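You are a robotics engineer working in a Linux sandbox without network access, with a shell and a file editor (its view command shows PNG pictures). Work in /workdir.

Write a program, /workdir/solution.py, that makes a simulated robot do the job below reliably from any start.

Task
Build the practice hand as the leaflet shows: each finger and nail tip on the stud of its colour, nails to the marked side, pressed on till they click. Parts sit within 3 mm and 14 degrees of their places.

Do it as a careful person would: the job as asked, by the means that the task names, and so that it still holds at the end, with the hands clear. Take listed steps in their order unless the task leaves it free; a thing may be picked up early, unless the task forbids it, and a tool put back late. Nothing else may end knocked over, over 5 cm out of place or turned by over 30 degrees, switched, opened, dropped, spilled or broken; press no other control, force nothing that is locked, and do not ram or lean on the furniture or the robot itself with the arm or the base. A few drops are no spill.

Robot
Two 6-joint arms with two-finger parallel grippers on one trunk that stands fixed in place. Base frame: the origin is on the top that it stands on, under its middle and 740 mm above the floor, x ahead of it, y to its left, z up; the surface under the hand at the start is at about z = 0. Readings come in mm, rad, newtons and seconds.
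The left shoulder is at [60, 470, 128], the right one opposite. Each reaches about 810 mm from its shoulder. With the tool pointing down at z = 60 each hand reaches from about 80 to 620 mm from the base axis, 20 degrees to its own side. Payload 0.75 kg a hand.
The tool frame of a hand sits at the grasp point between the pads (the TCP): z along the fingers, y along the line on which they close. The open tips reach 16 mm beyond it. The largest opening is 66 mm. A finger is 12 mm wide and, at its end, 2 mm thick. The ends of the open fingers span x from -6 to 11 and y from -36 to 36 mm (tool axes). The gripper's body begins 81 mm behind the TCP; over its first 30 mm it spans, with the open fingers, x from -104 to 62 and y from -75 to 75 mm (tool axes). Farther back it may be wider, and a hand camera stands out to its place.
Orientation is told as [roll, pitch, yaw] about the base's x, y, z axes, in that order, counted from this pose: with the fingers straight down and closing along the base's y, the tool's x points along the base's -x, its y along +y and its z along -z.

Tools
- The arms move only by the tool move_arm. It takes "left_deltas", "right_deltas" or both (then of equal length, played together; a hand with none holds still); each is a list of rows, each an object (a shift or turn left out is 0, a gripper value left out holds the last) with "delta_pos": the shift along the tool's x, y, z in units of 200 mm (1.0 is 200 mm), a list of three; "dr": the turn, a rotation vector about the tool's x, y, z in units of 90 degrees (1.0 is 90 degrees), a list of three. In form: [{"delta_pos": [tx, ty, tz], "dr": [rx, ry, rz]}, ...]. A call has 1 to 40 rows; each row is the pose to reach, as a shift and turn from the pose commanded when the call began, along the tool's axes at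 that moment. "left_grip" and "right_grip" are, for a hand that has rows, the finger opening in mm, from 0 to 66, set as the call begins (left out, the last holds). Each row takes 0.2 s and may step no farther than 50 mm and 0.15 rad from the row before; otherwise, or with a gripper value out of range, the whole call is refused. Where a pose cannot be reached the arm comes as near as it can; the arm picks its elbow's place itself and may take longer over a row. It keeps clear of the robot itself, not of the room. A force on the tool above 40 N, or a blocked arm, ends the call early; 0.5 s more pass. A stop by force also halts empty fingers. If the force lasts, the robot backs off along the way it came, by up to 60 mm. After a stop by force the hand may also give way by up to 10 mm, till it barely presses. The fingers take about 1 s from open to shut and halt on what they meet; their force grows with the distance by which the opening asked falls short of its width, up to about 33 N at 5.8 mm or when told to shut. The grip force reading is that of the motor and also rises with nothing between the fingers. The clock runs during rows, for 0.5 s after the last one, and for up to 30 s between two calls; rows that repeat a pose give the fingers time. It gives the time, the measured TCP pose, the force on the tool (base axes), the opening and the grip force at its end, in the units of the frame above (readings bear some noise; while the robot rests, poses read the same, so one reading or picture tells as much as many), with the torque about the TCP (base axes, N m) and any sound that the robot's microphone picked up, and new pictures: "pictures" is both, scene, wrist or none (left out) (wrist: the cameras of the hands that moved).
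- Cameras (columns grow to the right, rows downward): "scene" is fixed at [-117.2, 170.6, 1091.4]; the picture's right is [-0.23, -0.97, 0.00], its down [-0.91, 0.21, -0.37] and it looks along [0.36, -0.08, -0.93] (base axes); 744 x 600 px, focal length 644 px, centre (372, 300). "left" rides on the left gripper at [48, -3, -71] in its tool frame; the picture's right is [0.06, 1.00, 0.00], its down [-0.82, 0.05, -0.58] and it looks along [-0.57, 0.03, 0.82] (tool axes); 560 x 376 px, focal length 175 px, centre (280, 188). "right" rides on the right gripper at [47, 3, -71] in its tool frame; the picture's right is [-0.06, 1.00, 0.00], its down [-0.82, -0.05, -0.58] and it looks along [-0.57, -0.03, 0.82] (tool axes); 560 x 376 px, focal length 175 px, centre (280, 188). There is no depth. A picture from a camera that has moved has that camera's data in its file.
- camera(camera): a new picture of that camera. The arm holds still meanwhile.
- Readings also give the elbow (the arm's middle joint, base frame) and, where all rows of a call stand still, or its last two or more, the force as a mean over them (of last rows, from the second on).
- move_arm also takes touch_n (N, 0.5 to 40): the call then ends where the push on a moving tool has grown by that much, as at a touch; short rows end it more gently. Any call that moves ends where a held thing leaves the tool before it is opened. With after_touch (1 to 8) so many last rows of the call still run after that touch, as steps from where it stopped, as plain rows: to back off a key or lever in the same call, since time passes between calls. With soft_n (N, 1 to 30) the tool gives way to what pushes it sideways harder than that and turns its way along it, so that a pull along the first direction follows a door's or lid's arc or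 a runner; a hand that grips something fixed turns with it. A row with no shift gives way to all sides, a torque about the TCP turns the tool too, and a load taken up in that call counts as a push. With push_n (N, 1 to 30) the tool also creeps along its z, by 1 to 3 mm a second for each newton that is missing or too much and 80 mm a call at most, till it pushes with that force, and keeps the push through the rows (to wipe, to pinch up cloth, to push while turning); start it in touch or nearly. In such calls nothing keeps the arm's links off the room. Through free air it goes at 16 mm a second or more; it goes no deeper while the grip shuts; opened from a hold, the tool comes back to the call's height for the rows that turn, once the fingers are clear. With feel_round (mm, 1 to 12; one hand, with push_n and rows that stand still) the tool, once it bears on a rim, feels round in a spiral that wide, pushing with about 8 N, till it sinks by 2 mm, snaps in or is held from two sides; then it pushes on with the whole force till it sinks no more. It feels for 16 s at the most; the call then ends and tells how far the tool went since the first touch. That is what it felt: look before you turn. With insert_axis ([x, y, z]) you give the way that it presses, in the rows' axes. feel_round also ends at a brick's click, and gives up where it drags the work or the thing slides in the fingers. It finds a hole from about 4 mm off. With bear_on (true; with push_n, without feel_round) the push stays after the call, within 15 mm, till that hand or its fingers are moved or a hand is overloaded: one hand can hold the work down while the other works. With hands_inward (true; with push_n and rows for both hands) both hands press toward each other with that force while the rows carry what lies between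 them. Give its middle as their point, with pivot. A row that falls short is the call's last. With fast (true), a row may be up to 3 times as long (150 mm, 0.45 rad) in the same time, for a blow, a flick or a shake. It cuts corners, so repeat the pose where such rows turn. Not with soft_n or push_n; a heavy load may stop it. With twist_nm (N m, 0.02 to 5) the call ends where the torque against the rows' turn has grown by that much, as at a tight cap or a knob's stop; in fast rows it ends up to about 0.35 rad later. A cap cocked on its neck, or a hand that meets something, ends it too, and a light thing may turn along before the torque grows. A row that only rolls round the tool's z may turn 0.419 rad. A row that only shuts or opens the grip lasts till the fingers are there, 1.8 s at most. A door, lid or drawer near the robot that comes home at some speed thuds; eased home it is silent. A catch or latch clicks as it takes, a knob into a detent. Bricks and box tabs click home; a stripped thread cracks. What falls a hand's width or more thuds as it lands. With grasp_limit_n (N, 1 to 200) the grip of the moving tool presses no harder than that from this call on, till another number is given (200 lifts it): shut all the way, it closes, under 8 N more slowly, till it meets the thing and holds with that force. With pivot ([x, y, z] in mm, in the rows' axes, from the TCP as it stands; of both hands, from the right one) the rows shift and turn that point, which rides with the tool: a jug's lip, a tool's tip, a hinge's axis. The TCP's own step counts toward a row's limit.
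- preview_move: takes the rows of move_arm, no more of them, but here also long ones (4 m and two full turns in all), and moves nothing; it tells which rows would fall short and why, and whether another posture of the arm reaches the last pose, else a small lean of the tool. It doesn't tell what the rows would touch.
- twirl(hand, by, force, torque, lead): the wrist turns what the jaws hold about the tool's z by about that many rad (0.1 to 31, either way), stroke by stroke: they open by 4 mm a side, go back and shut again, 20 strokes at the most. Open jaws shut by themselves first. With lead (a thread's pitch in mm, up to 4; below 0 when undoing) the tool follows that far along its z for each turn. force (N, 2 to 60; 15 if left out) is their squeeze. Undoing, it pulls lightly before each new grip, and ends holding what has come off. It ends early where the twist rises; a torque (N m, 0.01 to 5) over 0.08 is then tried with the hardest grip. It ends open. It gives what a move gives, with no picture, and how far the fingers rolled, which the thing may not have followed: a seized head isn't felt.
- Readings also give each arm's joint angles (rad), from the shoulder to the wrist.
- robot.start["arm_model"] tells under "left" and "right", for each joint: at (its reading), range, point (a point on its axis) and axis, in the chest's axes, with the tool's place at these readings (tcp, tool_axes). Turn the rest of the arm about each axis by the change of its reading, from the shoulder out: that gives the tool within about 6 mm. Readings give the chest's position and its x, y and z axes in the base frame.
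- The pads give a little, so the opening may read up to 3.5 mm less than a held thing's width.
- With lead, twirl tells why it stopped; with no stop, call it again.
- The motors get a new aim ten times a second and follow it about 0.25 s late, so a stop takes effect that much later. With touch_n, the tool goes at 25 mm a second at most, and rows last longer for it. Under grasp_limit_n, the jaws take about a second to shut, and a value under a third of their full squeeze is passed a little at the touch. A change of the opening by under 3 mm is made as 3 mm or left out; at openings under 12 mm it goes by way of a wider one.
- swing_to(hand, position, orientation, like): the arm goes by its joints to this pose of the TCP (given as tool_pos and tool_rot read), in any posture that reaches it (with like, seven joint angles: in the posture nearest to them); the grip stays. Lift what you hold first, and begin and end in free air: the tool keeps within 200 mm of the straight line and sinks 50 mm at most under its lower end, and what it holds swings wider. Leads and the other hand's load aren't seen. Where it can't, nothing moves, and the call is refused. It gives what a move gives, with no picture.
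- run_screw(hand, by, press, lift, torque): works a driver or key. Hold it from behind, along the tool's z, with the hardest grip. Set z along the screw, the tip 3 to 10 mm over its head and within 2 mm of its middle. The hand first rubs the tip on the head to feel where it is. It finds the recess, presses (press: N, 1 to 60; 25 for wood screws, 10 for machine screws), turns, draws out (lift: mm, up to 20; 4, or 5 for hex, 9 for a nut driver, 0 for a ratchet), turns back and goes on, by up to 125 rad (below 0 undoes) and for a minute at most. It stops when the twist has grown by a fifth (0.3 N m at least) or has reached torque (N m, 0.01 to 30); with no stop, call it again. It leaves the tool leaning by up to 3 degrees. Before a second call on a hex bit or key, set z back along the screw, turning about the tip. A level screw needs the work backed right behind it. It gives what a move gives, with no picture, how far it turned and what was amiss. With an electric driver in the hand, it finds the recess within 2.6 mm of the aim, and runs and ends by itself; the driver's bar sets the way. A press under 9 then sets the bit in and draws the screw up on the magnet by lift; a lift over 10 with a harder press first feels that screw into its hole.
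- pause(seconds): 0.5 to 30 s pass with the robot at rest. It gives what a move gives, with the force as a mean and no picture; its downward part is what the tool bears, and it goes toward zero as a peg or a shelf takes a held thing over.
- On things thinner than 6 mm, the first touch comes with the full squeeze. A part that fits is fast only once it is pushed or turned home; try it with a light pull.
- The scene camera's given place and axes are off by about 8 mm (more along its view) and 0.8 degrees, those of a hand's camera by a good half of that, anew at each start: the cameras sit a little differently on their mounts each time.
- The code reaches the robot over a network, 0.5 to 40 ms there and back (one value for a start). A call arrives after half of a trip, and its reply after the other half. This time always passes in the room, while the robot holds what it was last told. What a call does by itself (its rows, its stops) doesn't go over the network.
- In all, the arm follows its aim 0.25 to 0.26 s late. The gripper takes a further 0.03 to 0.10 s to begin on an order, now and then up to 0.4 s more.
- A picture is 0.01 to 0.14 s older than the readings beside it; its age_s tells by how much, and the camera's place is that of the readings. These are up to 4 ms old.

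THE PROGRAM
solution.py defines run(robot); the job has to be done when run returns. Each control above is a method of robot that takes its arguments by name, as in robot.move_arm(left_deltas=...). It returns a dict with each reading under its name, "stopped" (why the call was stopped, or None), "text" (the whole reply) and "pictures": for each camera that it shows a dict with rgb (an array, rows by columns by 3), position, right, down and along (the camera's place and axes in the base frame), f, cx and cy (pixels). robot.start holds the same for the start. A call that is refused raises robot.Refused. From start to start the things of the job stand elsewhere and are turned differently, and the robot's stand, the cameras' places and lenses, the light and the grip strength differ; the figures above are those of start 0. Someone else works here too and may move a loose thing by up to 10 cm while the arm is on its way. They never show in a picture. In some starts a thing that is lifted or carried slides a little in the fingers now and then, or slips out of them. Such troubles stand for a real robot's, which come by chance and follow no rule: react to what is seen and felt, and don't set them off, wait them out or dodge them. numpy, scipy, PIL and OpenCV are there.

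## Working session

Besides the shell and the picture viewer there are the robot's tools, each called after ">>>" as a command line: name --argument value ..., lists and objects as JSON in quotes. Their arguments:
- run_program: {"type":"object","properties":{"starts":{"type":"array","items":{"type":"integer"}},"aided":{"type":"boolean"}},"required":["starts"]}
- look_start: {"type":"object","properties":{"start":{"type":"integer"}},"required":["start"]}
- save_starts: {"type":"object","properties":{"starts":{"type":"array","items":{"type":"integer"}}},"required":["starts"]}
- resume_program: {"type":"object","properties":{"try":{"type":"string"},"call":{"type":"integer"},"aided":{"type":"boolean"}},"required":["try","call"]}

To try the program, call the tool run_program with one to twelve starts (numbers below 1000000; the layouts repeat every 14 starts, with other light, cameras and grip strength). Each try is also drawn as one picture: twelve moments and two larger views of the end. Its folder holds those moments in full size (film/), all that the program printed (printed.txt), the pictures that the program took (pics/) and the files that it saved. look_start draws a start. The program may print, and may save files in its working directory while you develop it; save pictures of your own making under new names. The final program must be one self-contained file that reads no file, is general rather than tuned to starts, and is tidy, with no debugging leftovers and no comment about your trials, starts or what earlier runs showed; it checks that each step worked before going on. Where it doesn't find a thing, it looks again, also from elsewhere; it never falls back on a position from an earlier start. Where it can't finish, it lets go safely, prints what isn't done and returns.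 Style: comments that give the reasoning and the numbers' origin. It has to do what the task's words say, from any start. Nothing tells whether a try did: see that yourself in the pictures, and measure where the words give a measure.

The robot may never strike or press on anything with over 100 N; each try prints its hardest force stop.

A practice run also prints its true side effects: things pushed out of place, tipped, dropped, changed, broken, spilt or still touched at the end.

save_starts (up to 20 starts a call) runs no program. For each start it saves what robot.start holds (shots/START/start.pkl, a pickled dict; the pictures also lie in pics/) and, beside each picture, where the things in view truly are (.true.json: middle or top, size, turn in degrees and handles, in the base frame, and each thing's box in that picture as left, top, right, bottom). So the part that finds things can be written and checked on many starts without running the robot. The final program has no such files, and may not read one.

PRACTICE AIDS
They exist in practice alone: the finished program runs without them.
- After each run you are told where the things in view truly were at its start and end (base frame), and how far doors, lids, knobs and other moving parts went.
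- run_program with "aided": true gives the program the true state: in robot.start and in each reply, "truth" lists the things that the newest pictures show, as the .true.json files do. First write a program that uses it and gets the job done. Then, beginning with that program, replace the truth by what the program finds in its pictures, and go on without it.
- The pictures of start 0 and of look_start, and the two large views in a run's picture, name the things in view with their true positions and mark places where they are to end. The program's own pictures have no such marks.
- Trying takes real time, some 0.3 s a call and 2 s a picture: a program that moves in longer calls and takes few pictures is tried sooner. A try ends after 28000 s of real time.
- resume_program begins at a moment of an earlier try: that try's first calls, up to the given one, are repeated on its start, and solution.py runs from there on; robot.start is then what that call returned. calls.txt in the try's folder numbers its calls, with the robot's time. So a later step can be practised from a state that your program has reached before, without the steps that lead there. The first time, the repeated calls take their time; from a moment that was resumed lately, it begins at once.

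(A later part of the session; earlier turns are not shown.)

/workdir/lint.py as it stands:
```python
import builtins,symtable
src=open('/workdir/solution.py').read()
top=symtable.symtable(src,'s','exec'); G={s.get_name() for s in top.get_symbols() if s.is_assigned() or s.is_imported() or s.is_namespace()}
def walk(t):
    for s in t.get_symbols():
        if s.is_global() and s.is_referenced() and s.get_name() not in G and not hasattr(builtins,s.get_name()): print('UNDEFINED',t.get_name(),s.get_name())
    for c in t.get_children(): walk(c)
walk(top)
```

```bash
cd /workdir && ls && wc -l src/*.py && cat build.sh
```

```text
__pycache__
build.sh
cache_cal0.pkl
cache_cal006_1.pkl
cache_cal006_4.pkl
cache_cal006_6.pkl
cache_cal006_7.pkl
cache_cal015_0.pkl
cache_cal015_1.pkl
cache_cal015_11.pkl
cache_cal015_12.pkl
cache_cal015_13.pkl
cache_cal015_2.pkl
cache_cal015_3.pkl
cache_cal015_5.pkl
cache_cal015_8.pkl
cache_cal015_9.pkl
cache_cal1.pkl
cache_cal2.pkl
cache_cal3.pkl
cache_cal4.pkl
cache_cal5.pkl
cache_cal6.pkl
cache_cal7.pkl
cache_e2.pkl
cache_parts0.pkl
cache_parts1.pkl
cache_parts11.pkl
cache_parts12.pkl
cache_parts13.pkl
cache_parts2.pkl
cache_parts3.pkl
cache_parts5.pkl
cache_parts8.pkl
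cache_parts9.pkl
cache_sc015_0.pkl
cache_sc015_1.pkl
cache_sc015_11.pkl
cache_sc015_12.pkl
cache_sc015_13.pkl
cache_sc015_2.pkl
cache_sc015_3.pkl
cache_sc015_5.pkl
cache_sc015_8.pkl
cache_sc015_9.pkl
cal0.py
cal1.pkl
cal1.py
cal2.py
cal3.py
cal_s0.py
calx.txt
dbg.py
dev.py
ed.py
exp
fr.npy
fr2.npz
fr5.npy
kin.py
layouts.pkl
lint.py
mkcache.py
mklay.py
mkres.py
mont.py
pics
plot.py
runs
sh.sh
shots
show.py
solution.py
src
src_ctx6
src_ctx7
src_ctx8
start0
t_apex.py
t_b.py
t_c2.py
t_c3.py
t_cal.py
t_calls.py
t_col.py
t_cr.py
t_crease.py
t_drift.py
t_e1.py
t_e2.py
t_e3.py
t_e4.py
t_e5.py
t_e6.py
t_e7.py
t_f2.py
t_fake.py
t_far.py
t_fh.py
t_fh2.py
t_find.py
t_fr.py
t_fr2.py
t_fr3.py
t_fr4.py
t_fr5.py
t_fr6.py
t_geo.py
t_geo2.py
t_gf.py
t_h.py
t_h2.py
t_h3.py
t_h4.py
t_h5.py
t_i.py
t_insp.py
t_j.py
t_map.py
t_miss.py
t_miss2.py
t_moved.py
t_peck.py
t_plan.py
t_pr2.py
t_pr3.py
t_pr4.py
t_press.py
t_prev.py
t_reach.py
t_show.py
t_spin.py
t_st.py
t_st2.py
t_trk.py
t_w.py
t_way.py
t_why.py
t_y.py
v
x_peck.py
xlib.py
zoom.py
   139 src/a_geometry.py
   275 src/b_view.py
   234 src/c_shapes.py
   353 src/d_finding.py
   180 src/e_room.py
   228 src/f_arm.py
   188 src/g_looking.py
   230 src/h_planning.py
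   373 src/i_building.py
  2200 total
#!/bin/bash
# build.sh dev [extra.py] | final
cd /workdir
if [ "$1" = final ]; then cat src/*.py | grep -v '#dbg' | sed 's/  #final$//' | python3 -c "import sys;print(sys.stdin.read().rstrip())" > solution.py
else cat src/*.py dbg.py $2 | grep -v '#final$' > solution.py; fi
python3 -m py_compile solution.py && wc -l solution.py
python3 lint.py
```

```bash
cd /workdir && cat src/i_building.py
```

```text
# --------------------------------------------------------------------------------------
# Building
# --------------------------------------------------------------------------------------

# A socket takes its stud from about 1 mm off, which is also how well the stud is seen.
# So it is felt for, at the likeliest of these offsets from where it was seen.
OFFSETS = np.stack(combinations(np.arange(-4.8, 5, 0.4), np.arange(-4.8, 5, 0.4), [0.0]), 1)
TOUCHES = 5
LIGHT_PUSH = 4.5  # N; a part on a stud's edge swivels in the jaws from about 8
STIR, TWIST = 1.5, 7 * DEG  # a socket has about 10 degrees of play on its stud, either way
ROUNDS, SETBACKS = 12, 6  # looks at a part, or setbacks with it, before it is put off
TIGHT = 7.0  # a grasp that costs more than this grazes something


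def bell(offsets, width):
    return np.exp(-0.5 * (offsets ** 2).sum(-1) / width ** 2)


class Builder(Lookout):

    def __init__(self, robot):
        super().__init__(robot)
        self.taken = (None, None)  # the part that was picked up last, and from where

    def build(self):
        """Mounts the parts in the leaflet's order. One that was put off is tried once more."""
        for lap, part in itertools.product((1, 2), self.scene.parts):
            if pkey(part) not in G.get('only', pkey(part)): continue  #dbg
            for _ in range(ROUNDS):
                if part.mounted or part.failures >= lap * SETBACKS or not self.has_stud(part):
                    break
                if self.scene.stand is not None: snapshot(self, 'inspect', part)  #dbg
                try:
                    self.inspect(part)
                    self.advance(part)
                except (Setback, ValueError, cv2.error) as setback:
                    if not isinstance(setback, Setback): say(traceback.format_exc())  #dbg
                    print(f"The {part.name}: {setback}.")
                    part.failures += 1
                    give_up(self)  #dbg
                    self.recover()
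        try:
            self.park()
        except Setback as setback:
            print(f"While parking: {setback}.")
        missing = [part.name for part in self.scene.parts if not part.mounted]
        print(f"Not mounted: {', '.join(missing)}." if missing else "All ten parts have clicked home.")

    def has_stud(self, part):
        """Whether the stud for a part is in place; a nail tip's is on top of its finger."""
        return not part.is_nail or any(other.mounted and other.colour == part.colour for other in self.scene.parts)

    def advance(self, part):
        """Takes a part one step on: out of a corner, onto its foot, or onto its stud."""
        planner = Planner(self.scene, part, self.arms.values())
        if part.upright() and (plan := planner.for_seat()):
            self.pick(plan, part)
            return self.mount(plan.arm, part)
        after = planner.for_seat(here=False)
        if after is None:
            raise Setback("its stud is out of reach")
        if self.move(planner, after):
            return
        # It may be a neighbour that is in the way; failing that, the board goes farther off.
        middle = place(part.pose, part.middle)
        gaps = {other: np.linalg.norm(place(other.pose, other.middle) - middle) for other in self.scene.loose()}
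        for other in sorted(gaps, key=gaps.get)[1:]:
            if gaps[other] < 85 and self.move(Planner(self.scene, other, self.arms.values())):
                return
        if not (slide := planner.for_board()):
            raise Setback("there is no way to take hold of it")
        self.slide_board(slide)

    def move(self, planner, after=None):
        """Puts a part in a free place, or slides the board off it. False if neither helps."""
        part, (plan, upright) = planner.part, planner.for_moving()
        say('move', pkey(part), plan and round(plan.cost, 1), upright)  #dbg
        if (plan is None or plan.cost > TIGHT) and (slide := planner.for_board()):
            eased = copy.copy(self.scene)
            eased.boards = {**eased.boards, slide.side: slide.board}
            better, _ = Planner(eased, part, self.arms.values()).for_moving()
            say('eased', better and round(better.cost, 1))  #dbg
            if better and (plan is None or better.cost < plan.cost - 2):
                self.slide_board(slide)
                return True
        if plan:
            self.pick(plan, part)
            self.set_down(plan.arm, part, upright, after if upright else None)
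        return plan is not None

    def slide_board(self, slide):
        """Slides a board with the shut fingertips, and looks where things have ended up."""
        scene, arm = self.scene, self.use(slide.arm.hand)
        TAG[0] = 'slide'; say('slide', place(slide.start, PINCH), place(slide.end, PINCH))  #dbg
        arm.travel(shifted(slide.start, 30 * UP), Room(scene), 0)
        arm.line(shifted(slide.start, 15 * UP))
        arm.settle(shifted(slide.start, 15 * UP))
        arm.line(slide.start, step=4)
        say('in', place(arm.tool, PINCH) - place(slide.start, PINCH), arm.reply[arm.hand + '_force'])  #dbg
        arm.line(slide.end, step=5)
        say('slid', place(arm.tool, PINCH) - place(slide.end, PINCH), arm.reply[arm.hand + '_force'])  #dbg
        arm.line(shifted(blend(slide.end, slide.start, 0.3), 30 * UP))
        riding = slide.board @ inverse(scene.boards[slide.side])
        near = [part for part in scene.loose() if part.pose[1, 3] * SIDE[slide.side] > 0]
        for part in near:
            if scene.beyond_boards(place(part.pose, part.middle)) < 0:
                part.pose = riding @ part.pose
        scene.boards[slide.side] = slide.board
        views = self.low_views(slide.side)
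        scene.fit_boards(views, 40)
        for part in near:
            fit = scene.fit_part(part, views, part.pose, spread=8.0)
            part.pose = fit.pose if fit.score > FAINT else part.pose
        tell_board(self, slide)  #dbg

    def go_down(self, plan, part):
        """Brings the open jaws down round a part, by a last look from just above it."""
        arm, rise = self.use(plan.arm.hand), headroom(part, part.upright())
        tell_plan(plan, part)  #dbg
        arm.travel(withdrawn(part.pose @ plan.grasp, rise), Room(self.scene), plan.opening)
        fit = self.scene.fit_level(part, arm.look())
        moved = np.linalg.norm(place(fit.pose, part.middle) - place(part.pose, part.middle))
        say('hover', round(fit.score, 2), place(fit.pose, part.middle) - place(part.pose, part.middle))  #dbg
        if fit.score < FAINT or moved > 5:
            raise Setback("it is not where it was")
        part.pose = fit.pose
        tell_part(self, part, 'hover')  #dbg
        tool = part.pose @ plan.grasp
        arm.line(withdrawn(tool, rise - 10))
        arm.settle(withdrawn(tool, rise - 10))
        return arm, tool

    def pick(self, plan, part):
        TAG[0] = 'pick ' + pkey(part)  #dbg
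        arm, tool = self.go_down(plan, part)
        arm.line(tool, step=8)
        say('down', place(arm.tool, PINCH) - place(tool, PINCH), arm.reply[arm.hand + '_force'])  #dbg
        if np.linalg.norm(place(arm.tool, PINCH) - place(tool, PINCH)) > 6:
            raise Setback("the jaws did not get down round it")
        arm.settle(tool)
        say('at grasp', place(arm.tool, PINCH) - place(tool, PINCH), arm.reply[arm.hand + '_force'])  #dbg
        # The pads give by about 2 mm. End to end, they may meet a nail tip's dome or its point.
        if endwise(plan.grasp):
            arm.grip(0, squeeze=10)
            least, most, middle = part.length - (18 if part.is_nail else 5), part.length + 2, part.middle
        else:
            arm.grip(0)
            least, most, middle = 2 * part.radius - 5.5, 2 * part.radius + 1, place(plan.grasp, PINCH)[2] * UP
        say('width', arm.opening, least, most)  #dbg
        if not least < arm.opening < most:
            raise Setback(f"the jaws shut to {arm.opening:.0f} mm, not on it")
        # The jaws have set the part midway between them, and square to them.
        held = inverse(arm.tool) @ part.pose
        middle, square = place(held, middle), turn(np.cross(held[:3, 2], plan.grasp[2, :3]) * [1, 0, 1])
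        rise, part.pose, self.taken = headroom(part, part.upright()), None, (part, part.pose)
        arm.hold(part, pose(middle * [1, 0, 1], square) @ pose(-middle) @ held)
        arm.line(withdrawn(arm.tool, max(rise, 40)))

    def look_in_hand(self, arm, part, doubt=0.0):
        """A picture that tells how the held part sits; the part is then blanked out of it.
        A slip by less than doubt (mm, or twice as many degrees) is put down to the picture."""
        view = arm.look()
        fit = fit_held(part, view, arm.held)
        tell_held(self, arm, part, fit)  #dbg
        if arm.opening < part.radius:
            raise Setback("it has slipped out")
        slip = inverse(arm.held) @ fit.pose
        if fit.score > FAINT and max(np.linalg.norm(slip[:3, 3]), np.linalg.norm(turn_vector(slip)) / (2 * DEG)) > doubt:
            say('slip taken over')  #dbg
            arm.hold(part, fit.pose)
        hide(view, place(view.tool @ arm.held, part.shape.corners))
        return view

    def set_down(self, arm, part, upright, after=None):
        TAG[0] = 'set ' + pkey(part)  #dbg
        target = Planner(self.scene, part).resting_place(arm, upright, after)
        if target is None:
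            raise Setback("there is no place to set it down")
        self.lower(arm, part, target)

    def lower(self, arm, part, target):
        upright = part.upright(target)
        say('target', target[:3, 3])  #dbg
        arm.travel(shifted(target @ inverse(arm.held), 30 * UP), Room(self.scene))
        if upright:
            self.look_in_hand(arm, part)
        tool = target @ inverse(arm.held)
        arm.line(shifted(tool, 5 * UP))
        arm.settle(shifted(tool, 5 * UP), arm.held[:3, 3])
        # The arm is soft: aimed a little too deep, it sets the part down with a few newtons.
        arm.line(shifted(tool, -1.5 * UP), step=3)
        say('down', place(arm.tool, arm.held[:3, 3]) - target[:3, 3], arm.reply[arm.hand + '_force'])  #dbg
        arm.release(arm.opening + 16)
        part.pose = target
        arm.line(withdrawn(arm.tool, headroom(part, upright)))

    def mount(self, arm, part):
        """Carries the held part to its stud and presses it on."""
        snapshot(self, 'mount', part)  #dbg
        arm.clicked = False
        # How the part was gripped is better known than a picture can tell, unless it will not go on so.
        for doubt in (2.5, 0.0):
            if (seat := self.feel_for_stud(arm, part, self.sight_seat(arm, part, doubt))) is not None:
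                break
        else:
            raise Setback("it does not go onto its stud")
        self.press(arm, part, seat)
        part.mounted = True
        arm.release(2 * part.radius + RELEASE_GAP)
        arm.line(withdrawn(arm.tool, place(seat, (part.length + 22) * UP)[2] - place(arm.tool, PINCH)[2]))
        tell_mounted(self, arm, part)  #dbg
        self.view_stand(arm)

    def view_stand(self, arm):
        """Fits the stand anew with an empty hand, which hides nothing of the row of studs."""
        scene = self.scene
        broadside = bearing(scene.stand[:3, 1]) + np.array([0, np.pi])
        view = self.look_at(arm, place(scene.stand, [-14, 0, 125]), 170, 30 * DEG, broadside)
        fit = scene.fit_stand([view], scene.stand)
        tell_stand(self, fit, 'overview')  #dbg
        if fit.score < FAINT:
            self.lost_track = True
        else:
            scene.stand = fit.pose

    def sight_seat(self, arm, part, doubt):
        """The seat's pose, seen from either side of the row so that the held part hides little."""
        scene, views = self.scene, []
        for side in (30, -30):
            home, room = scene.stand @ part.seat @ inverse(arm.held), Room(scene)
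            height, share, back = combinations(np.arange(35, 130, 10), (1, 0.6, 0.3), (0, 15, 30))
            inward = heading(bearing(SHOULDER[arm.hand] - home[:3, 3]))
            tools = shifted(np.array([home] * len(height)), np.outer(height, UP)
                            + np.outer(side * share, home[:3, 1]) + np.outer(back, inward))
            joints = arm.calibration.joints(tools)
            best, _ = cheapest(height / 30 + 4 * (1 - share) + back / 15 + strain(joints),
                               lambda i: room.arm_crowding(arm.calibration, joints[i], arm.opening, arm.load, 6))
            if best is not None:
                arm.travel(tools[best], room)
                views.append(self.look_in_hand(arm, part, doubt))
        fit = scene.fit_stand(views, scene.stand, swing=0.004) if views else Fit(None, 0.0, -1.0)
        tell_stand(self, fit)  #dbg
        if fit.score < FAINT:
            self.lost_track = True
            raise Setback("the stand is not where it was")
        scene.stand = fit.pose
        seat = scene.fit_seat(part, views)
        say('seat', (inverse(scene.stand @ part.seat) @ seat)[:3, 3])  #dbg
        return seat

    def feel_for_stud(self, arm, part, seat):
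        """Touches down with the held part till it goes on, and gives the seat as felt; or None.
        Each miss lowers the odds round it."""
        joints = arm.calibration.joints(seat @ inverse(arm.held))[None]
        if not np.isfinite(joints).all() or Room(self.scene, part).arm_crowding(arm.calibration, joints, arm.opening) > 2.5:
            raise Setback("the hand has no room at its stud")
        odds, chances = bell(OFFSETS - arm.misaim, 1.4), bell(OFFSETS[:, None] - OFFSETS, 0.9)
        raised = 0.0
        for touch in range(TOUCHES):
            aim = OFFSETS[np.argmax(chances @ odds)]
            say('aim', aim)  #dbg
            self.touch_down(arm, part, shifted(seat, aim + raised * UP))
            # If the part stops above the stud's top, it reaches lower in the jaws than was thought.
            raised = np.clip(arm.height_over(seat) - STUD_HEIGHT, raised, 3)
            on = self.slip_on(arm, part, shifted(seat, aim + raised * UP), [TWIST, -TWIST] if touch else [])
            reached = (arm.tool @ arm.held - seat)[:3, 3] * [1, 1, 0]
            if on:
                arm.misaim = (arm.misaim + reached) / 2
                return shifted(seat, reached + raised * UP)
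            odds *= 1 - 0.8 * np.maximum(bell(OFFSETS - aim, 1.0), bell(OFFSETS - reached, 1.0))
            arm.line(shifted(arm.tool, max(STUD_HEIGHT + 3 + raised - arm.height_over(seat), 2) * UP))
        arm.line(shifted(arm.tool, 15 * UP))
        return None

    def touch_down(self, arm, part, seat):
        """Lowers the held part straight to 4 mm under its stud's top; the soft arm makes that gentle."""
        home, foot = seat @ inverse(arm.held), arm.held[:3, 3]
        if arm.height_over(seat) > STUD_HEIGHT + 11:
            over = shifted(home, arm.height_over(seat) * UP)
            arm.line(over)
            arm.settle(over, foot, 2)
        above = shifted(home, (STUD_HEIGHT + 3) * UP)
        arm.line(above, step=8)
        arm.settle(above, foot)
        tell_seat(self, arm, part, seat, 'above')  #dbg
        arm.line(shifted(home, (STUD_HEIGHT - 4) * UP))
        tell_seat(self, arm, part, seat, 'touch')  #dbg

    def slip_on(self, arm, part, seat, twists):
        """Works the held part onto its stud with a few newtons. True if it is well past the chamfers,
        which are 2 mm deep, and too rough to guide it unless it is stirred."""
        wiggles, sinking = [0.0, *twists], True
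        while not arm.clicked and (before := arm.height_over(seat)) > 4 and (sinking or wiggles and before > 6):
            say('wiggle', 0 if sinking else 1 if wiggles[0] == 0 else 2 if wiggles[0] > 0 else 3)  #dbg
            if sinking:
                arm.bear_down(LIGHT_PUSH)
            else:
                arm.bear_down(LIGHT_PUSH, STIR, wiggles.pop(0) - arm.yaw_over(seat))
            tell_seat(self, arm, part, seat, 'step')  #dbg
            sinking = arm.height_over(seat) < min(before - 1.2, STUD_HEIGHT - 2)
        return arm.clicked or arm.height_over(seat) < 6

    def press(self, arm, part, seat):
        """Presses a part that is on its stud home."""
        low = arm.held
        if G.get('high') and not arm.clicked: arm.bear_down(0)  #dbg
        if not (G.get('high') and not arm.clicked):  #dbg
         if self.push_till_click(arm, part, seat): return  #dbg
        if self.push_till_click(arm, part, seat):  #final
            return  #final
        fit = fit_held(part, arm.look(), inverse(arm.tool) @ seat)
        tell_held(self, arm, part, fit)  #dbg
        if fit.score < 2 * FAINT or (arm.tool @ fit.pose)[2, 2] < np.cos(10 * DEG):
            raise Setback("it sits askew on its stud")
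        # A weak grip slides along the part. Higher up, the jaws bear on its dome or its shoulder.
        rise = part.length - (14.5 if part.is_nail else 3.5) - place(inverse(low), PINCH)[2]
        self.regrip(arm, part, seat, low @ pose(-rise * UP))
        if not self.push_till_click(arm, part, seat):
            self.regrip(arm, part, seat, low)
            G['high'] = False  #dbg
            raise Setback("it did not click home")

    def push_till_click(self, arm, part, seat):
        """Pushes ever harder; a part clicks at about 15 N if it is turned right within 8 degrees.
        A twist that helped it on is halved, in case it was not needed."""
        half = arm.yaw_over(seat) / 2
        for yaw, force in ((half, 16), (half, 22), (TWIST, 22), (-TWIST, 22), (0, 28)):
            # A hand that gets below the seat is sliding along the part.
            if arm.clicked or arm.height_over(seat) < -4:
                break
            if abs(yaw - arm.yaw_over(seat)) > 2 * DEG:  # under a hard push it would slip in the jaws
                arm.bear_down(LIGHT_PUSH, twist=yaw - arm.yaw_over(seat))
                tell_seat(self, arm, part, seat, 'turned')  #dbg
            arm.bear_down(force)
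            tell_seat(self, arm, part, seat, 'pushed %d' % force)  #dbg
        arm.bear_down(0)
        return arm.clicked

    def regrip(self, arm, part, seat, held):
        """Takes another hold on a part that stands on its stud."""
        tool = seat @ inverse(held)
        arm.release(2 * part.radius + RELEASE_GAP)
        arm.line(tool, step=8)
        arm.settle(tool)
        arm.grip(0)
        arm.hold(part, held)
        tell_seat(self, arm, part, seat, 'regrip w=%.1f' % arm.opening)  #dbg

    def recover(self):
        """After a setback the hand sets down what it still holds, and backs away."""
        TAG[0] = 'recover'  #dbg
        arm, (part, origin) = self.arms[self.busy or "left"], self.taken
        ways = [lambda: self.set_down(arm, part, True), lambda: self.set_down(arm, part, False),
                lambda: self.lower(arm, part, origin)]
        for way in ways:
            if arm.held is not None and arm.opening > part.radius:
                try:
                    arm.take_aim()
                    return way()
                except Setback as setback:
                    print(f"While setting the {part.name} down: {setback}.")
        try:
            arm.take_aim()
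            if arm.opening > 5:  # shut fingertips may be in a hole
                arm.release(arm.opening + 8)
            arm.held, arm.load = None, arm.load[:0]
            arm.line(withdrawn(arm.tool, 40))
        except Setback as setback:
            print(f"While backing away: {setback}.")


def run(robot):
    Builder(robot).build()
```

```bash
cd /workdir && cp -r src src_ctx9 && cat src/e_room.py src/f_arm.py
```

```text
# --------------------------------------------------------------------------------------
# Keeping clear of things
# --------------------------------------------------------------------------------------

PINCH = np.array([3.5, 0.0, 13.0])  # in the tool's frame: mid-pad, 3 mm short of the tips


def box_surface(low, high, pitch=13.0):
    """Points on the faces of a box."""
    axes = [np.linspace(a, b, int(np.ceil((b - a) / pitch)) + 1) for a, b in zip(low, high)]
    points = np.stack(np.meshgrid(*axes), -1).reshape(-1, 3)
    return points[((points == low) | (points == high)).any(1)]


# The gripper's rail, its small camera and its large camera, in the tool's frame.
BODY_POINTS = np.concatenate([box_surface((-20, -75, -95), (20, 75, -71)),
                              box_surface((43, -11, -105), (62, 11, -71)),
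                              box_surface((-112, -22, -137), (-60, 22, -95))])
# Balls (x, y, z, radius) that cover the gripper's housing, the forearm and the upper arm.
HOUSING_BALLS = np.array([(0, 0, z, 42) for z in (-125, -150, -175, -200)], float)
FOREARM_BALLS = np.array([(x, 0, 0, 38) for x in range(60, 300, 40)], float)
UPPER_ARM_BALLS = np.array([(x, y, z, 15) for y in (-27, 27)
                            for x, z in ((0, 150), (0, 200), (0, 250), (0, 305), (60, 305))], float)


def hand_balls():
    """Balls that cover the shut gripper, and the way that each goes as it opens (-1, 0, 1)."""
    points = [np.c_[BODY_POINTS, np.zeros(len(BODY_POINTS))]]
    for z in (16.2, 12, 8, 4, 0, -6, -12, -18, -24, -30, -36, -42, -52, -62):
        low, high, inner, outer = (np.interp(-z, -JAW[:, 0], column) for column in JAW.T[1:])
        ring = box_surface((low, inner, z), (high, outer, z), 8.0)
        ring = ring[np.isin(ring[:, 0], (low, high)) | np.isin(ring[:, 1], (inner, outer))]
        points += [np.c_[ring * [1, side, 1], np.full(len(ring), side)] for side in (1, -1)]
    points, sides = np.split(np.concatenate(points), [3], axis=1)
    # Far from the tips the gripper's place is less sure: by 4 % of the way.
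    slack = 0.04 * np.maximum(np.linalg.norm(points - PINCH, axis=1) - 45, 0)
    return np.concatenate([np.c_[points, slack], HOUSING_BALLS]), np.r_[sides[:, 0], [0] * len(HOUSING_BALLS)]


HAND_BALLS, HAND_SIDES = hand_balls()


def part_balls(part):
    """Balls along a part's axis that cover it."""
    heights = np.linspace(part.radius - 1, part.length - part.radius + 2, 7)
    return np.c_[0 * heights, 0 * heights, heights, np.full(7, part.radius)]


class Solid:
    """A box, or with one half width a round rod along z, and the gap to be kept from it."""

    def __init__(self, frame, half_widths, heights, gap):
        self.frame = frame @ pose(np.mean(heights) * UP)
        self.half, self.gap = np.r_[half_widths, np.ptp(heights) / 2], gap
        self.reach = abs(self.frame[:3, :3]) @ (self.half if len(self.half) == 3 else self.half[[0, 0, 1]])

    def distance(self, points):
        local = abs((points - self.frame[:3, 3]) @ self.frame[:3, :3])
        if len(self.half) == 2:
            local = np.stack([np.hypot(local[..., 0], local[..., 1]), local[..., 2]], -1)
        beyond = local - self.half
        return np.linalg.norm(np.maximum(beyond, 0), axis=-1) + np.minimum(beyond.max(-1), 0)

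    def crowding(self, points, radii):
        """For (n, m, 3) balls, n numbers: 0 where the gap is kept, and 1 at a touch."""
        return np.maximum(1 - (self.distance(points) - radii).min(1) / self.gap, 0) ** 2


def fixed_solids():
    """The table and the robot's own fixed parts, and the wall with a sill on its right."""
    solids = [Solid(pose(), (2000, 2000), (-100, 0), 1.5),
              Solid(pose(), (48,), (0, 105), 15),
              Solid(pose(100 * UP, turn(-16.5 * DEG * Y)), (24,), (0, 500), 15),
              Solid(pose(-695 * Y), (2000, 100), (0, 1000), 12),
              Solid(pose((-160, -652, 0)), (200, 100), (260, 320), 8)]
    for shoulder in SHOULDER.values():
        foot = pose(shoulder * [1, 1, 0])
        solids += [Solid(foot, (98,), (0, 25), 8), Solid(foot, (60,), (0, 165), 12)]
    return solids


# The robot itself keeps the hand, as its motors read it, out of this drum (from preview_move).
BASE_DRUMS = {hand: Solid(pose(shoulder * [1, 1, 0]), (108,), (0, 86), 10) for hand, shoulder in SHOULDER.items()}


def part_solids(part, matrix, gap):
    top = part.length - (0 if part.is_nail else STUD_HEIGHT)
    return [Solid(matrix, (part.radius - 0.5,), (0, top), gap),
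            Solid(matrix, (3.4,), (0, part.length), gap / 2)][:1 if part.is_nail else 2]


class Room:
    """All that an arm could run into, as now known, but for the part or the board (told by
    its side) that it is to handle."""

    def __init__(self, scene, but=None):
        self.solids = fixed_solids()
        if scene.stand is None:
            # Before the first look: anything on the table, and the leaflet at its nearest.
            self.solids += [Solid(pose(200 * X), (300, 400), (0, 140), 20),
                            Solid(pose(360 * X, turn(27 * DEG * Y)), (75, 350), (-50, 290), 20)]
            return
        sheet = scene.leaflet @ pose(rotation=turn(np.arctan(LEAFLET_SLOPE) * Y)) @ pose(70 * X)
        self.solids += [Solid(sheet, (75, LEAFLET_HALF + 5), (-60, 300), 15),
                        Solid(scene.stand, (STAND_RADIUS,), (0, STAND_FOOT), 5),
                        Solid(scene.stand @ pose(-14 * X), (62, 22), (0, 69), 5),
                        Solid(scene.stand, (47, 13), (69, 104), 4)]
        self.solids += [Solid(board, BOARD_HALF, (0, BOARD_TOP), 3.5)
                        for side, board in scene.boards.items() if side != but]
        if scene.parts_unknown:
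            self.solids.append(Solid(pose(200 * X), (300, 400), (0, 80), 8))
        for part in scene.parts:
            seat = scene.stand @ part.seat
            if part.mounted:
                self.solids += part_solids(part, seat, 3)
            elif not part.is_nail and part is not but:
                self.solids.append(Solid(seat, (3.4,), (0, STUD_HEIGHT), 4))
            if part.pose is not None and part is not but:
                self.solids += part_solids(part, part.pose, 6)

    def crowding(self, points, radii):
        total, radii = np.zeros(len(points)), np.broadcast_to(radii, points.shape[1])
        low, high = points.min(0) - radii[:, None], points.max(0) + radii[:, None]
        for solid in self.solids:
            middle, reach = solid.frame[:3, 3], solid.reach + solid.gap
            near = ((middle + reach > low) & (middle - reach < high)).all(1)
            if near.any():
                total += solid.crowding(points[:, near], radii[near])
        return total

    def free_space(self, points):
        """The distance from points to the nearest thing other than the table."""
        return np.min([solid.distance(points) for solid in self.solids[1:]], 0)

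    def arm_crowding(self, calibration, joints, opening, load=np.zeros((0, 4)), berth=0.0):
        """The crowding of an arm at (n, 6) joints; load is further balls in the tool's frame."""
        _, fore, _, tool = calibration.frames(joints)
        upper, _, _, as_read = link_frames(calibration.hand, joints)  # the wall was measured so
        hand = HAND_BALLS[:, :3] + np.multiply.outer(opening / 2 * np.ones(len(joints)), HAND_SIDES)[..., None] * Y
        links = np.concatenate([place(fore, FOREARM_BALLS[:, :3]), place(upper, UPPER_ARM_BALLS[:, :3])], 1)
        link_radii = np.r_[FOREARM_BALLS[:, 3], UPPER_ARM_BALLS[:, 3]]
        points = np.concatenate([place(tool, hand), place(tool, load[:, :3]), links], 1)
        radii = np.r_[HAND_BALLS[:, 3] + berth, load[:, 3] + berth, link_radii]
        # The gripper's body against its own forearm and upper arm.
        gaps = np.linalg.norm(place(tool, BODY_POINTS[::3])[:, :, None] - links[:, None], axis=-1) - link_radii
        own = np.maximum(1 - gaps.min((1, 2)) / 15, 0) ** 2
        return self.crowding(points, radii) + own + BASE_DRUMS[calibration.hand].crowding(place(as_read, hand), 0)


# The joints' working ranges: short of their ends, of a stretched elbow and of a straight
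# wrist, where the arm might turn its forearm over.
WORKING_LOW = np.array([-2.9, -1.5, -1.0, -2.3, 0.3, -2.95])
WORKING_HIGH = np.array([2.9, 1.15, 1.45, 2.3, 2.12, 2.95])


def strain(joints):
    """A cost for nearing the working ranges' ends; infinite beyond them."""
    room = np.minimum(joints - WORKING_LOW, WORKING_HIGH - joints)
    cost = (np.maximum(1 - room / 0.3, 0) ** 2).sum(-1)
    return np.where((room > 0).all(-1), cost, np.inf)


def cheapest(costs, crowding):
    """The index with the least sum of cost and weighted crowding (or None), and that sum.

    Crowding is slow to reckon, so it is asked for in batches, from the lowest cost up.
    """
    order = np.argsort(costs)[:np.isfinite(costs).sum()]
    best, least = None, np.inf
    for start in range(0, len(order), 40):
        batch = order[start:start + 40]
        if costs[batch[0]] >= least:
            break
        crowded = crowding(batch)
        totals = np.where(crowded < 1, costs[batch] + 8 * crowded, np.inf)
        if totals.min() < least:
            best, least = batch[totals.argmin()], totals.min()
    return best, least


# --------------------------------------------------------------------------------------
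# Moving an arm
# --------------------------------------------------------------------------------------

class Setback(Exception):
    """A step did not work; the text says what was seen or felt."""


def rows_between(start, end, length, angle):
    """How many rows of at most that length and angle lead from one pose to another."""
    step = inverse(start) @ end
    return int(max(np.linalg.norm(step[:3, 3]) / length, np.linalg.norm(turn_vector(step)) / angle)) + 1


class Arm:
    """One arm. It steers by its joints, since that is where its sag and friction arise."""

    STIFFNESS = np.array([43, 265, 227, 78, 37, 10.4])  # N m / rad, as the force readings bear out

    def __init__(self, robot, hand):
        self.robot, self.hand, self.reply = robot, hand, robot.start
        mount = inverse(read_tool(robot.start, hand)) @ read_camera(robot.start["pictures"][hand])
        self.calibration = Calibration(hand, mount)
        # Rows count from the commanded pose, which is never reported; it is kept track of
        # here, and is only a guess at first and after a stop.
        self.aim, self.aim_known = read_tool(robot.start, hand), False
        self.target, self.way, self.bias = self.joints, np.zeros(6), np.zeros(6)
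        self.clicked, self.misaim = False, np.zeros(3)  # how far off the studs were from where they were seen
        self.chance = np.random.default_rng(0)
        self.held, self.load = None, np.zeros((0, 4))  # a held part's pose and balls, in the tool's frame

    @property
    def joints(self):
        return solve_joints(self.hand, read_tool(self.reply, self.hand))

    @property
    def tool(self):
        return self.calibration.tool(self.joints)

    @property
    def opening(self):
        return self.reply[self.hand + "_grip_width"]

    def height_over(self, seat):
        return (self.tool @ self.held - seat)[2, 3]

    def yaw_over(self, seat):
        return bearing((inverse(seat) @ self.tool @ self.held)[:3, 0])

    def lead(self, joints, way=0):
        """By how much the aim must lead the joints to bear the arm's weight, and to overcome
        the friction of those that are to turn one way (1) or the other (-1). The numbers were
        fitted to where the arm comes to rest; the shoulder's grow with the wrist's distance."""
        out = np.linalg.norm((link_frames(self.hand, joints)[2][:3, 3] - SHOULDER[self.hand])[:2])
        weight, friction = np.array([[0, 4 - 0.054 * out, -8, 0, 0, 0], [5, 0.031 * out - 2, 8, 2.7, 1.8, 6]])
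        return (weight + friction * way) * 1e-3

    def slopes(self, joints, point):
        """How a point of the tool shifts (mm) and the tool turns, per rad of each joint."""
        tool, nudged = link_frames(self.hand, joints)[3], link_frames(self.hand, joints + 1e-4 * np.eye(6))[3]
        spins = Rotation.from_matrix(nudged[:, :3, :3] @ tool[:3, :3].T).as_rotvec()
        return np.c_[place(nudged, point) - place(tool, point), spins].T / 1e-4

    def note(self, reply):
        self.reply = reply
        self.clicked |= any(sound in str(reply.get("heard")) for sound in ("snap", "click"))

    def send(self, aims, grip=None, **options):
        """One call of move_arm through these commanded poses."""
        steps = []
        for start, end in zip([self.aim, *aims], aims):
            count = rows_between(start, end, 45, 0.14)
            steps += [inverse(self.aim) @ blend(start, end, (i + 1) / count) for i in range(count)]
        options[self.hand + "_deltas"] = [
            {"delta_pos": (step[:3, 3] / 200).tolist(), "dr": (turn_vector(step) / (np.pi / 2)).tolist()}
            for step in steps]
        if grip is not None:
            options[self.hand + "_grip"] = float(np.clip(grip, 0, 66))
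        try:
            self.note(self.robot.move_arm(**options))
        except self.robot.Refused as refusal:
            raise Setback(f"the {self.hand} arm refused: {refusal}") from refusal
        self.aim = aims[-1]
        stopped = self.reply["stopped"] or ("fell short" if "out of reach" in self.reply["text"] else None)
        note_call(self, options)  #dbg
        if stopped:
            self.aim, self.aim_known = read_tool(self.reply, self.hand), False
            raise Setback(f"the {self.hand} arm {stopped}")

    def take_aim(self):
        """Makes the commanded pose known again, by a swing to where the hand is."""
        if not self.aim_known:
            aim = link_frames(self.hand, self.joints + self.lead(self.joints))[3]
            angles = Rotation.from_matrix(aim[:3, :3] @ POINTING_DOWN).as_euler("xyz")
            try:
                self.note(self.robot.swing_to(hand=self.hand, position=aim[:3, 3].tolist(),
                                              orientation=angles.tolist(),
                                              like=list(self.reply[self.hand + "_joint angles"])))
                self.aim, self.aim_known = aim, True
                note_call(self, {self.hand + '_deltas': []})  #dbg
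            except self.robot.Refused as refusal:
                print(f"The {self.hand} arm goes on from its measured pose: {refusal}")

    def follow(self, path, **options):
        """Takes the joints through a path, one row a point, with sag and friction made up for.
        A joint that is to stay gets no lead, so that its friction holds it against the jitter."""
        aims, before, self.way = [], self.joints, np.zeros(6)
        for self.target in path:
            moving = abs(self.target - before) > 0.0012
            self.way = np.where(moving, np.sign(self.target - before), self.way)
            before = np.where(moving, self.target, before)
            self.bias *= 0.8  # the motors jitter by 4 mrad, of which this share outlasts a row
            aims.append(link_frames(self.hand, self.target + self.lead(self.target, self.way) + self.bias)[3])
        # Rows are told from the call's first pose, so one call must turn less than half round.
        for start in range(0, len(aims), 20):
            self.send(aims[start:start + 20], **options)

    def line(self, goal, step=15.0, **options):
        """Moves the tool straight to a pose, by rows of at most that length."""
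        start = self.tool
        count = rows_between(start, goal, step, 0.08)
        path = self.calibration.joints(np.array([blend(start, goal, (i + 1) / count) for i in range(count)]))
        if not np.isfinite(path).all() or abs(np.diff([self.joints, *path], axis=0)).max() > 0.6:
            raise Setback(f"the {self.hand} arm cannot reach")
        self.follow(path, **options)

    def settle(self, goal, point=PINCH, tolerance=0.9):
        """Corrects what friction and jitter have left, till a point of the tool is that near its place."""
        wanted = self.calibration.joints(goal)
        for _ in range(5):
            miss, error = place(goal, point) - place(self.tool, point), wanted - self.joints
            if np.linalg.norm(miss * [1, 1, 0.7]) < tolerance and abs(error).max() < 0.025:
                break
            # The bias is bounded, lest the hand lean ever harder on something in its way.
            self.bias = np.clip(self.bias + abs(self.way) * (self.target - self.joints), -0.012, 0.012)
            # The arm's three large joints move in jerks; what little they miss, the wrist makes up.
            slopes = self.slopes(self.joints, point) * [[1], [1], [1], [60], [60], [60]]
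            free = abs(error) * np.linalg.norm(slopes[:3], axis=0) > 1.3 * tolerance
            free[3:], step = True, np.zeros(6)
            step[free] = np.linalg.lstsq(slopes[:, free], slopes @ error, rcond=0.02)[0]
            self.follow([self.joints + step])

    def bear_down(self, force, stir=0.0, twist=0.0):
        """Pushes straight down at the held part's foot, from where the hand is. Each joint is
        led by its share of the load; a plain step down would push sideways too, and tip the
        stand. Meanwhile the wrist can stir the foot round by so many mm, and twist about it."""
        joints = self.joints
        slopes = self.slopes(joints, self.held[:3, 3])
        way = -np.sign(force * slopes[2]) * (abs(slopes[2]) > 100)
        end = joints + self.lead(joints, way) - force * 1e-3 * slopes[2] / self.STIFFNESS
        rising = np.minimum(np.arange(1, 8 if stir else 6) / 4, 1)
        path = end + np.outer(1 - rising, solve_joints(self.hand, self.aim) - end)
        angles = np.arange(len(path)) * np.pi / 3
        radii = stir * (angles < angles[-1])
        path[:, 3:] += np.linalg.lstsq(slopes[[0, 1, 5], 3:],
                                       [radii * np.cos(angles), radii * np.sin(angles), twist * rising], rcond=1e-4)[0].T
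        path[:, 5] = path[:, 5].clip(-3.08, 3.08)  # the roll ends at half a turn
        self.send(link_frames(self.hand, path)[3])

    def grip(self, opening, squeeze=200):
        self.send([self.aim], grip=opening, grasp_limit_n=squeeze)

    def hold(self, part, held):
        balls = part_balls(part)
        self.held, self.load = held, np.c_[place(held, balls[:, :3]), balls[:, 3]]

    def release(self, opening):
        self.held, self.load = None, self.load[:0]
        self.grip(opening)

    def look(self, opening=None):
        self.send([self.aim], opening, pictures="wrist")
        return View(self.calibration, self.reply)

    def between(self, start, end):
        """Joints from one posture to the next, in steps that a row allows (50 mm, 0.15 rad)."""
        shares = np.linspace(0, 1, 21)[:, None]
        tools = link_frames(self.hand, start + shares * (end - start))[3]
        shift = np.linalg.norm(np.diff(tools[:, :3, 3], axis=0), axis=1).max()
        spin = (Rotation.from_matrix(tools[1:, :3, :3]) * Rotation.from_matrix(tools[:-1, :3, :3]).inv())
        count = int(20 * max(shift / 30, spin.magnitude().max() / 0.11)) + 1
        return start + np.linspace(0, 1, count + 1)[1:, None] * (end - start)

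    def travel(self, goal, room, grip=None):
        """Goes to a tool pose by the joints, first rising and last sinking as far as is needed."""
        self.take_aim()
        ends = [self.joints, self.calibration.joints(goal)]

        def crowding(path, berth):
            # The jaws change their opening within the first second, which is five rows.
            openings = np.interp(range(len(path)), (0, 5), (self.opening, self.opening if grip is None else grip))
            return room.arm_crowding(self.calibration, path, openings, self.load, berth)

        def raised(joints, height):
            """Higher up, or drawn in as well where the arm is too short for that."""
            tool = self.calibration.tool(joints)
            inward = unit((SHOULDER[self.hand] - tool[:3, 3]) * [1, 1, 0])
            trials = self.calibration.joints(np.array([shifted(tool, height * (UP + share * inward))
                                                       for share in (0, 0.3, 0.6, -0.3, -0.6)]))
            return trials[np.isfinite(strain(trials)) & (abs(trials - joints).max(1) < 1.2)][:1]

        def best_path(routes):
            # Each corner is repeated, because the arm follows late and would cut it.
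            paths = [np.concatenate([[*self.between(a, b), b] for a, b in zip([ends[0]] + route, route)])
                     for route in routes]
            best, least = None, np.inf
            for path in sorted(paths, key=len):
                if len(path) < least and (cost := len(path) + 15 * crowding(path, 12).sum()) < least:
                    crowded = crowding(np.array([ends[0], *path]), 0)
                    if crowded.max() <= max(1.0, crowded[0] + 0.2):
                        best, least = path, cost
            return best

        firsts, lasts = ([[]] + [list(raised(joints, height)) for height in (50, 110, 170)] for joints in ends)
        # Some routes pass a posture well clear of the wall and the arm's own base.
        middle = np.r_[np.mean(ends, 0)[0], -0.1, -0.1, 0, 1.6, np.mean(ends, 0)[5]]
        best = best_path([first + last + ends[1:] for first in firsts for last in lasts]
                         + [first + [middle] + last + ends[1:] for first, last in zip(firsts, lasts)])
        if best is None:
            detours = self.chance.normal((middle + np.mean(ends, 0)) / 2, 0.4, (150, 6))
            best = best_path([firsts[i % 3] + [detour] + lasts[i // 3 % 3] + ends[1:]
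                              for i, detour in enumerate(detours[np.isfinite(strain(detours))])])
            say('detour', best is not None)  #dbg
        if best is None:
            raise Setback(f"the {self.hand} arm finds no clear way")
        self.follow(best, grip=grip)
```

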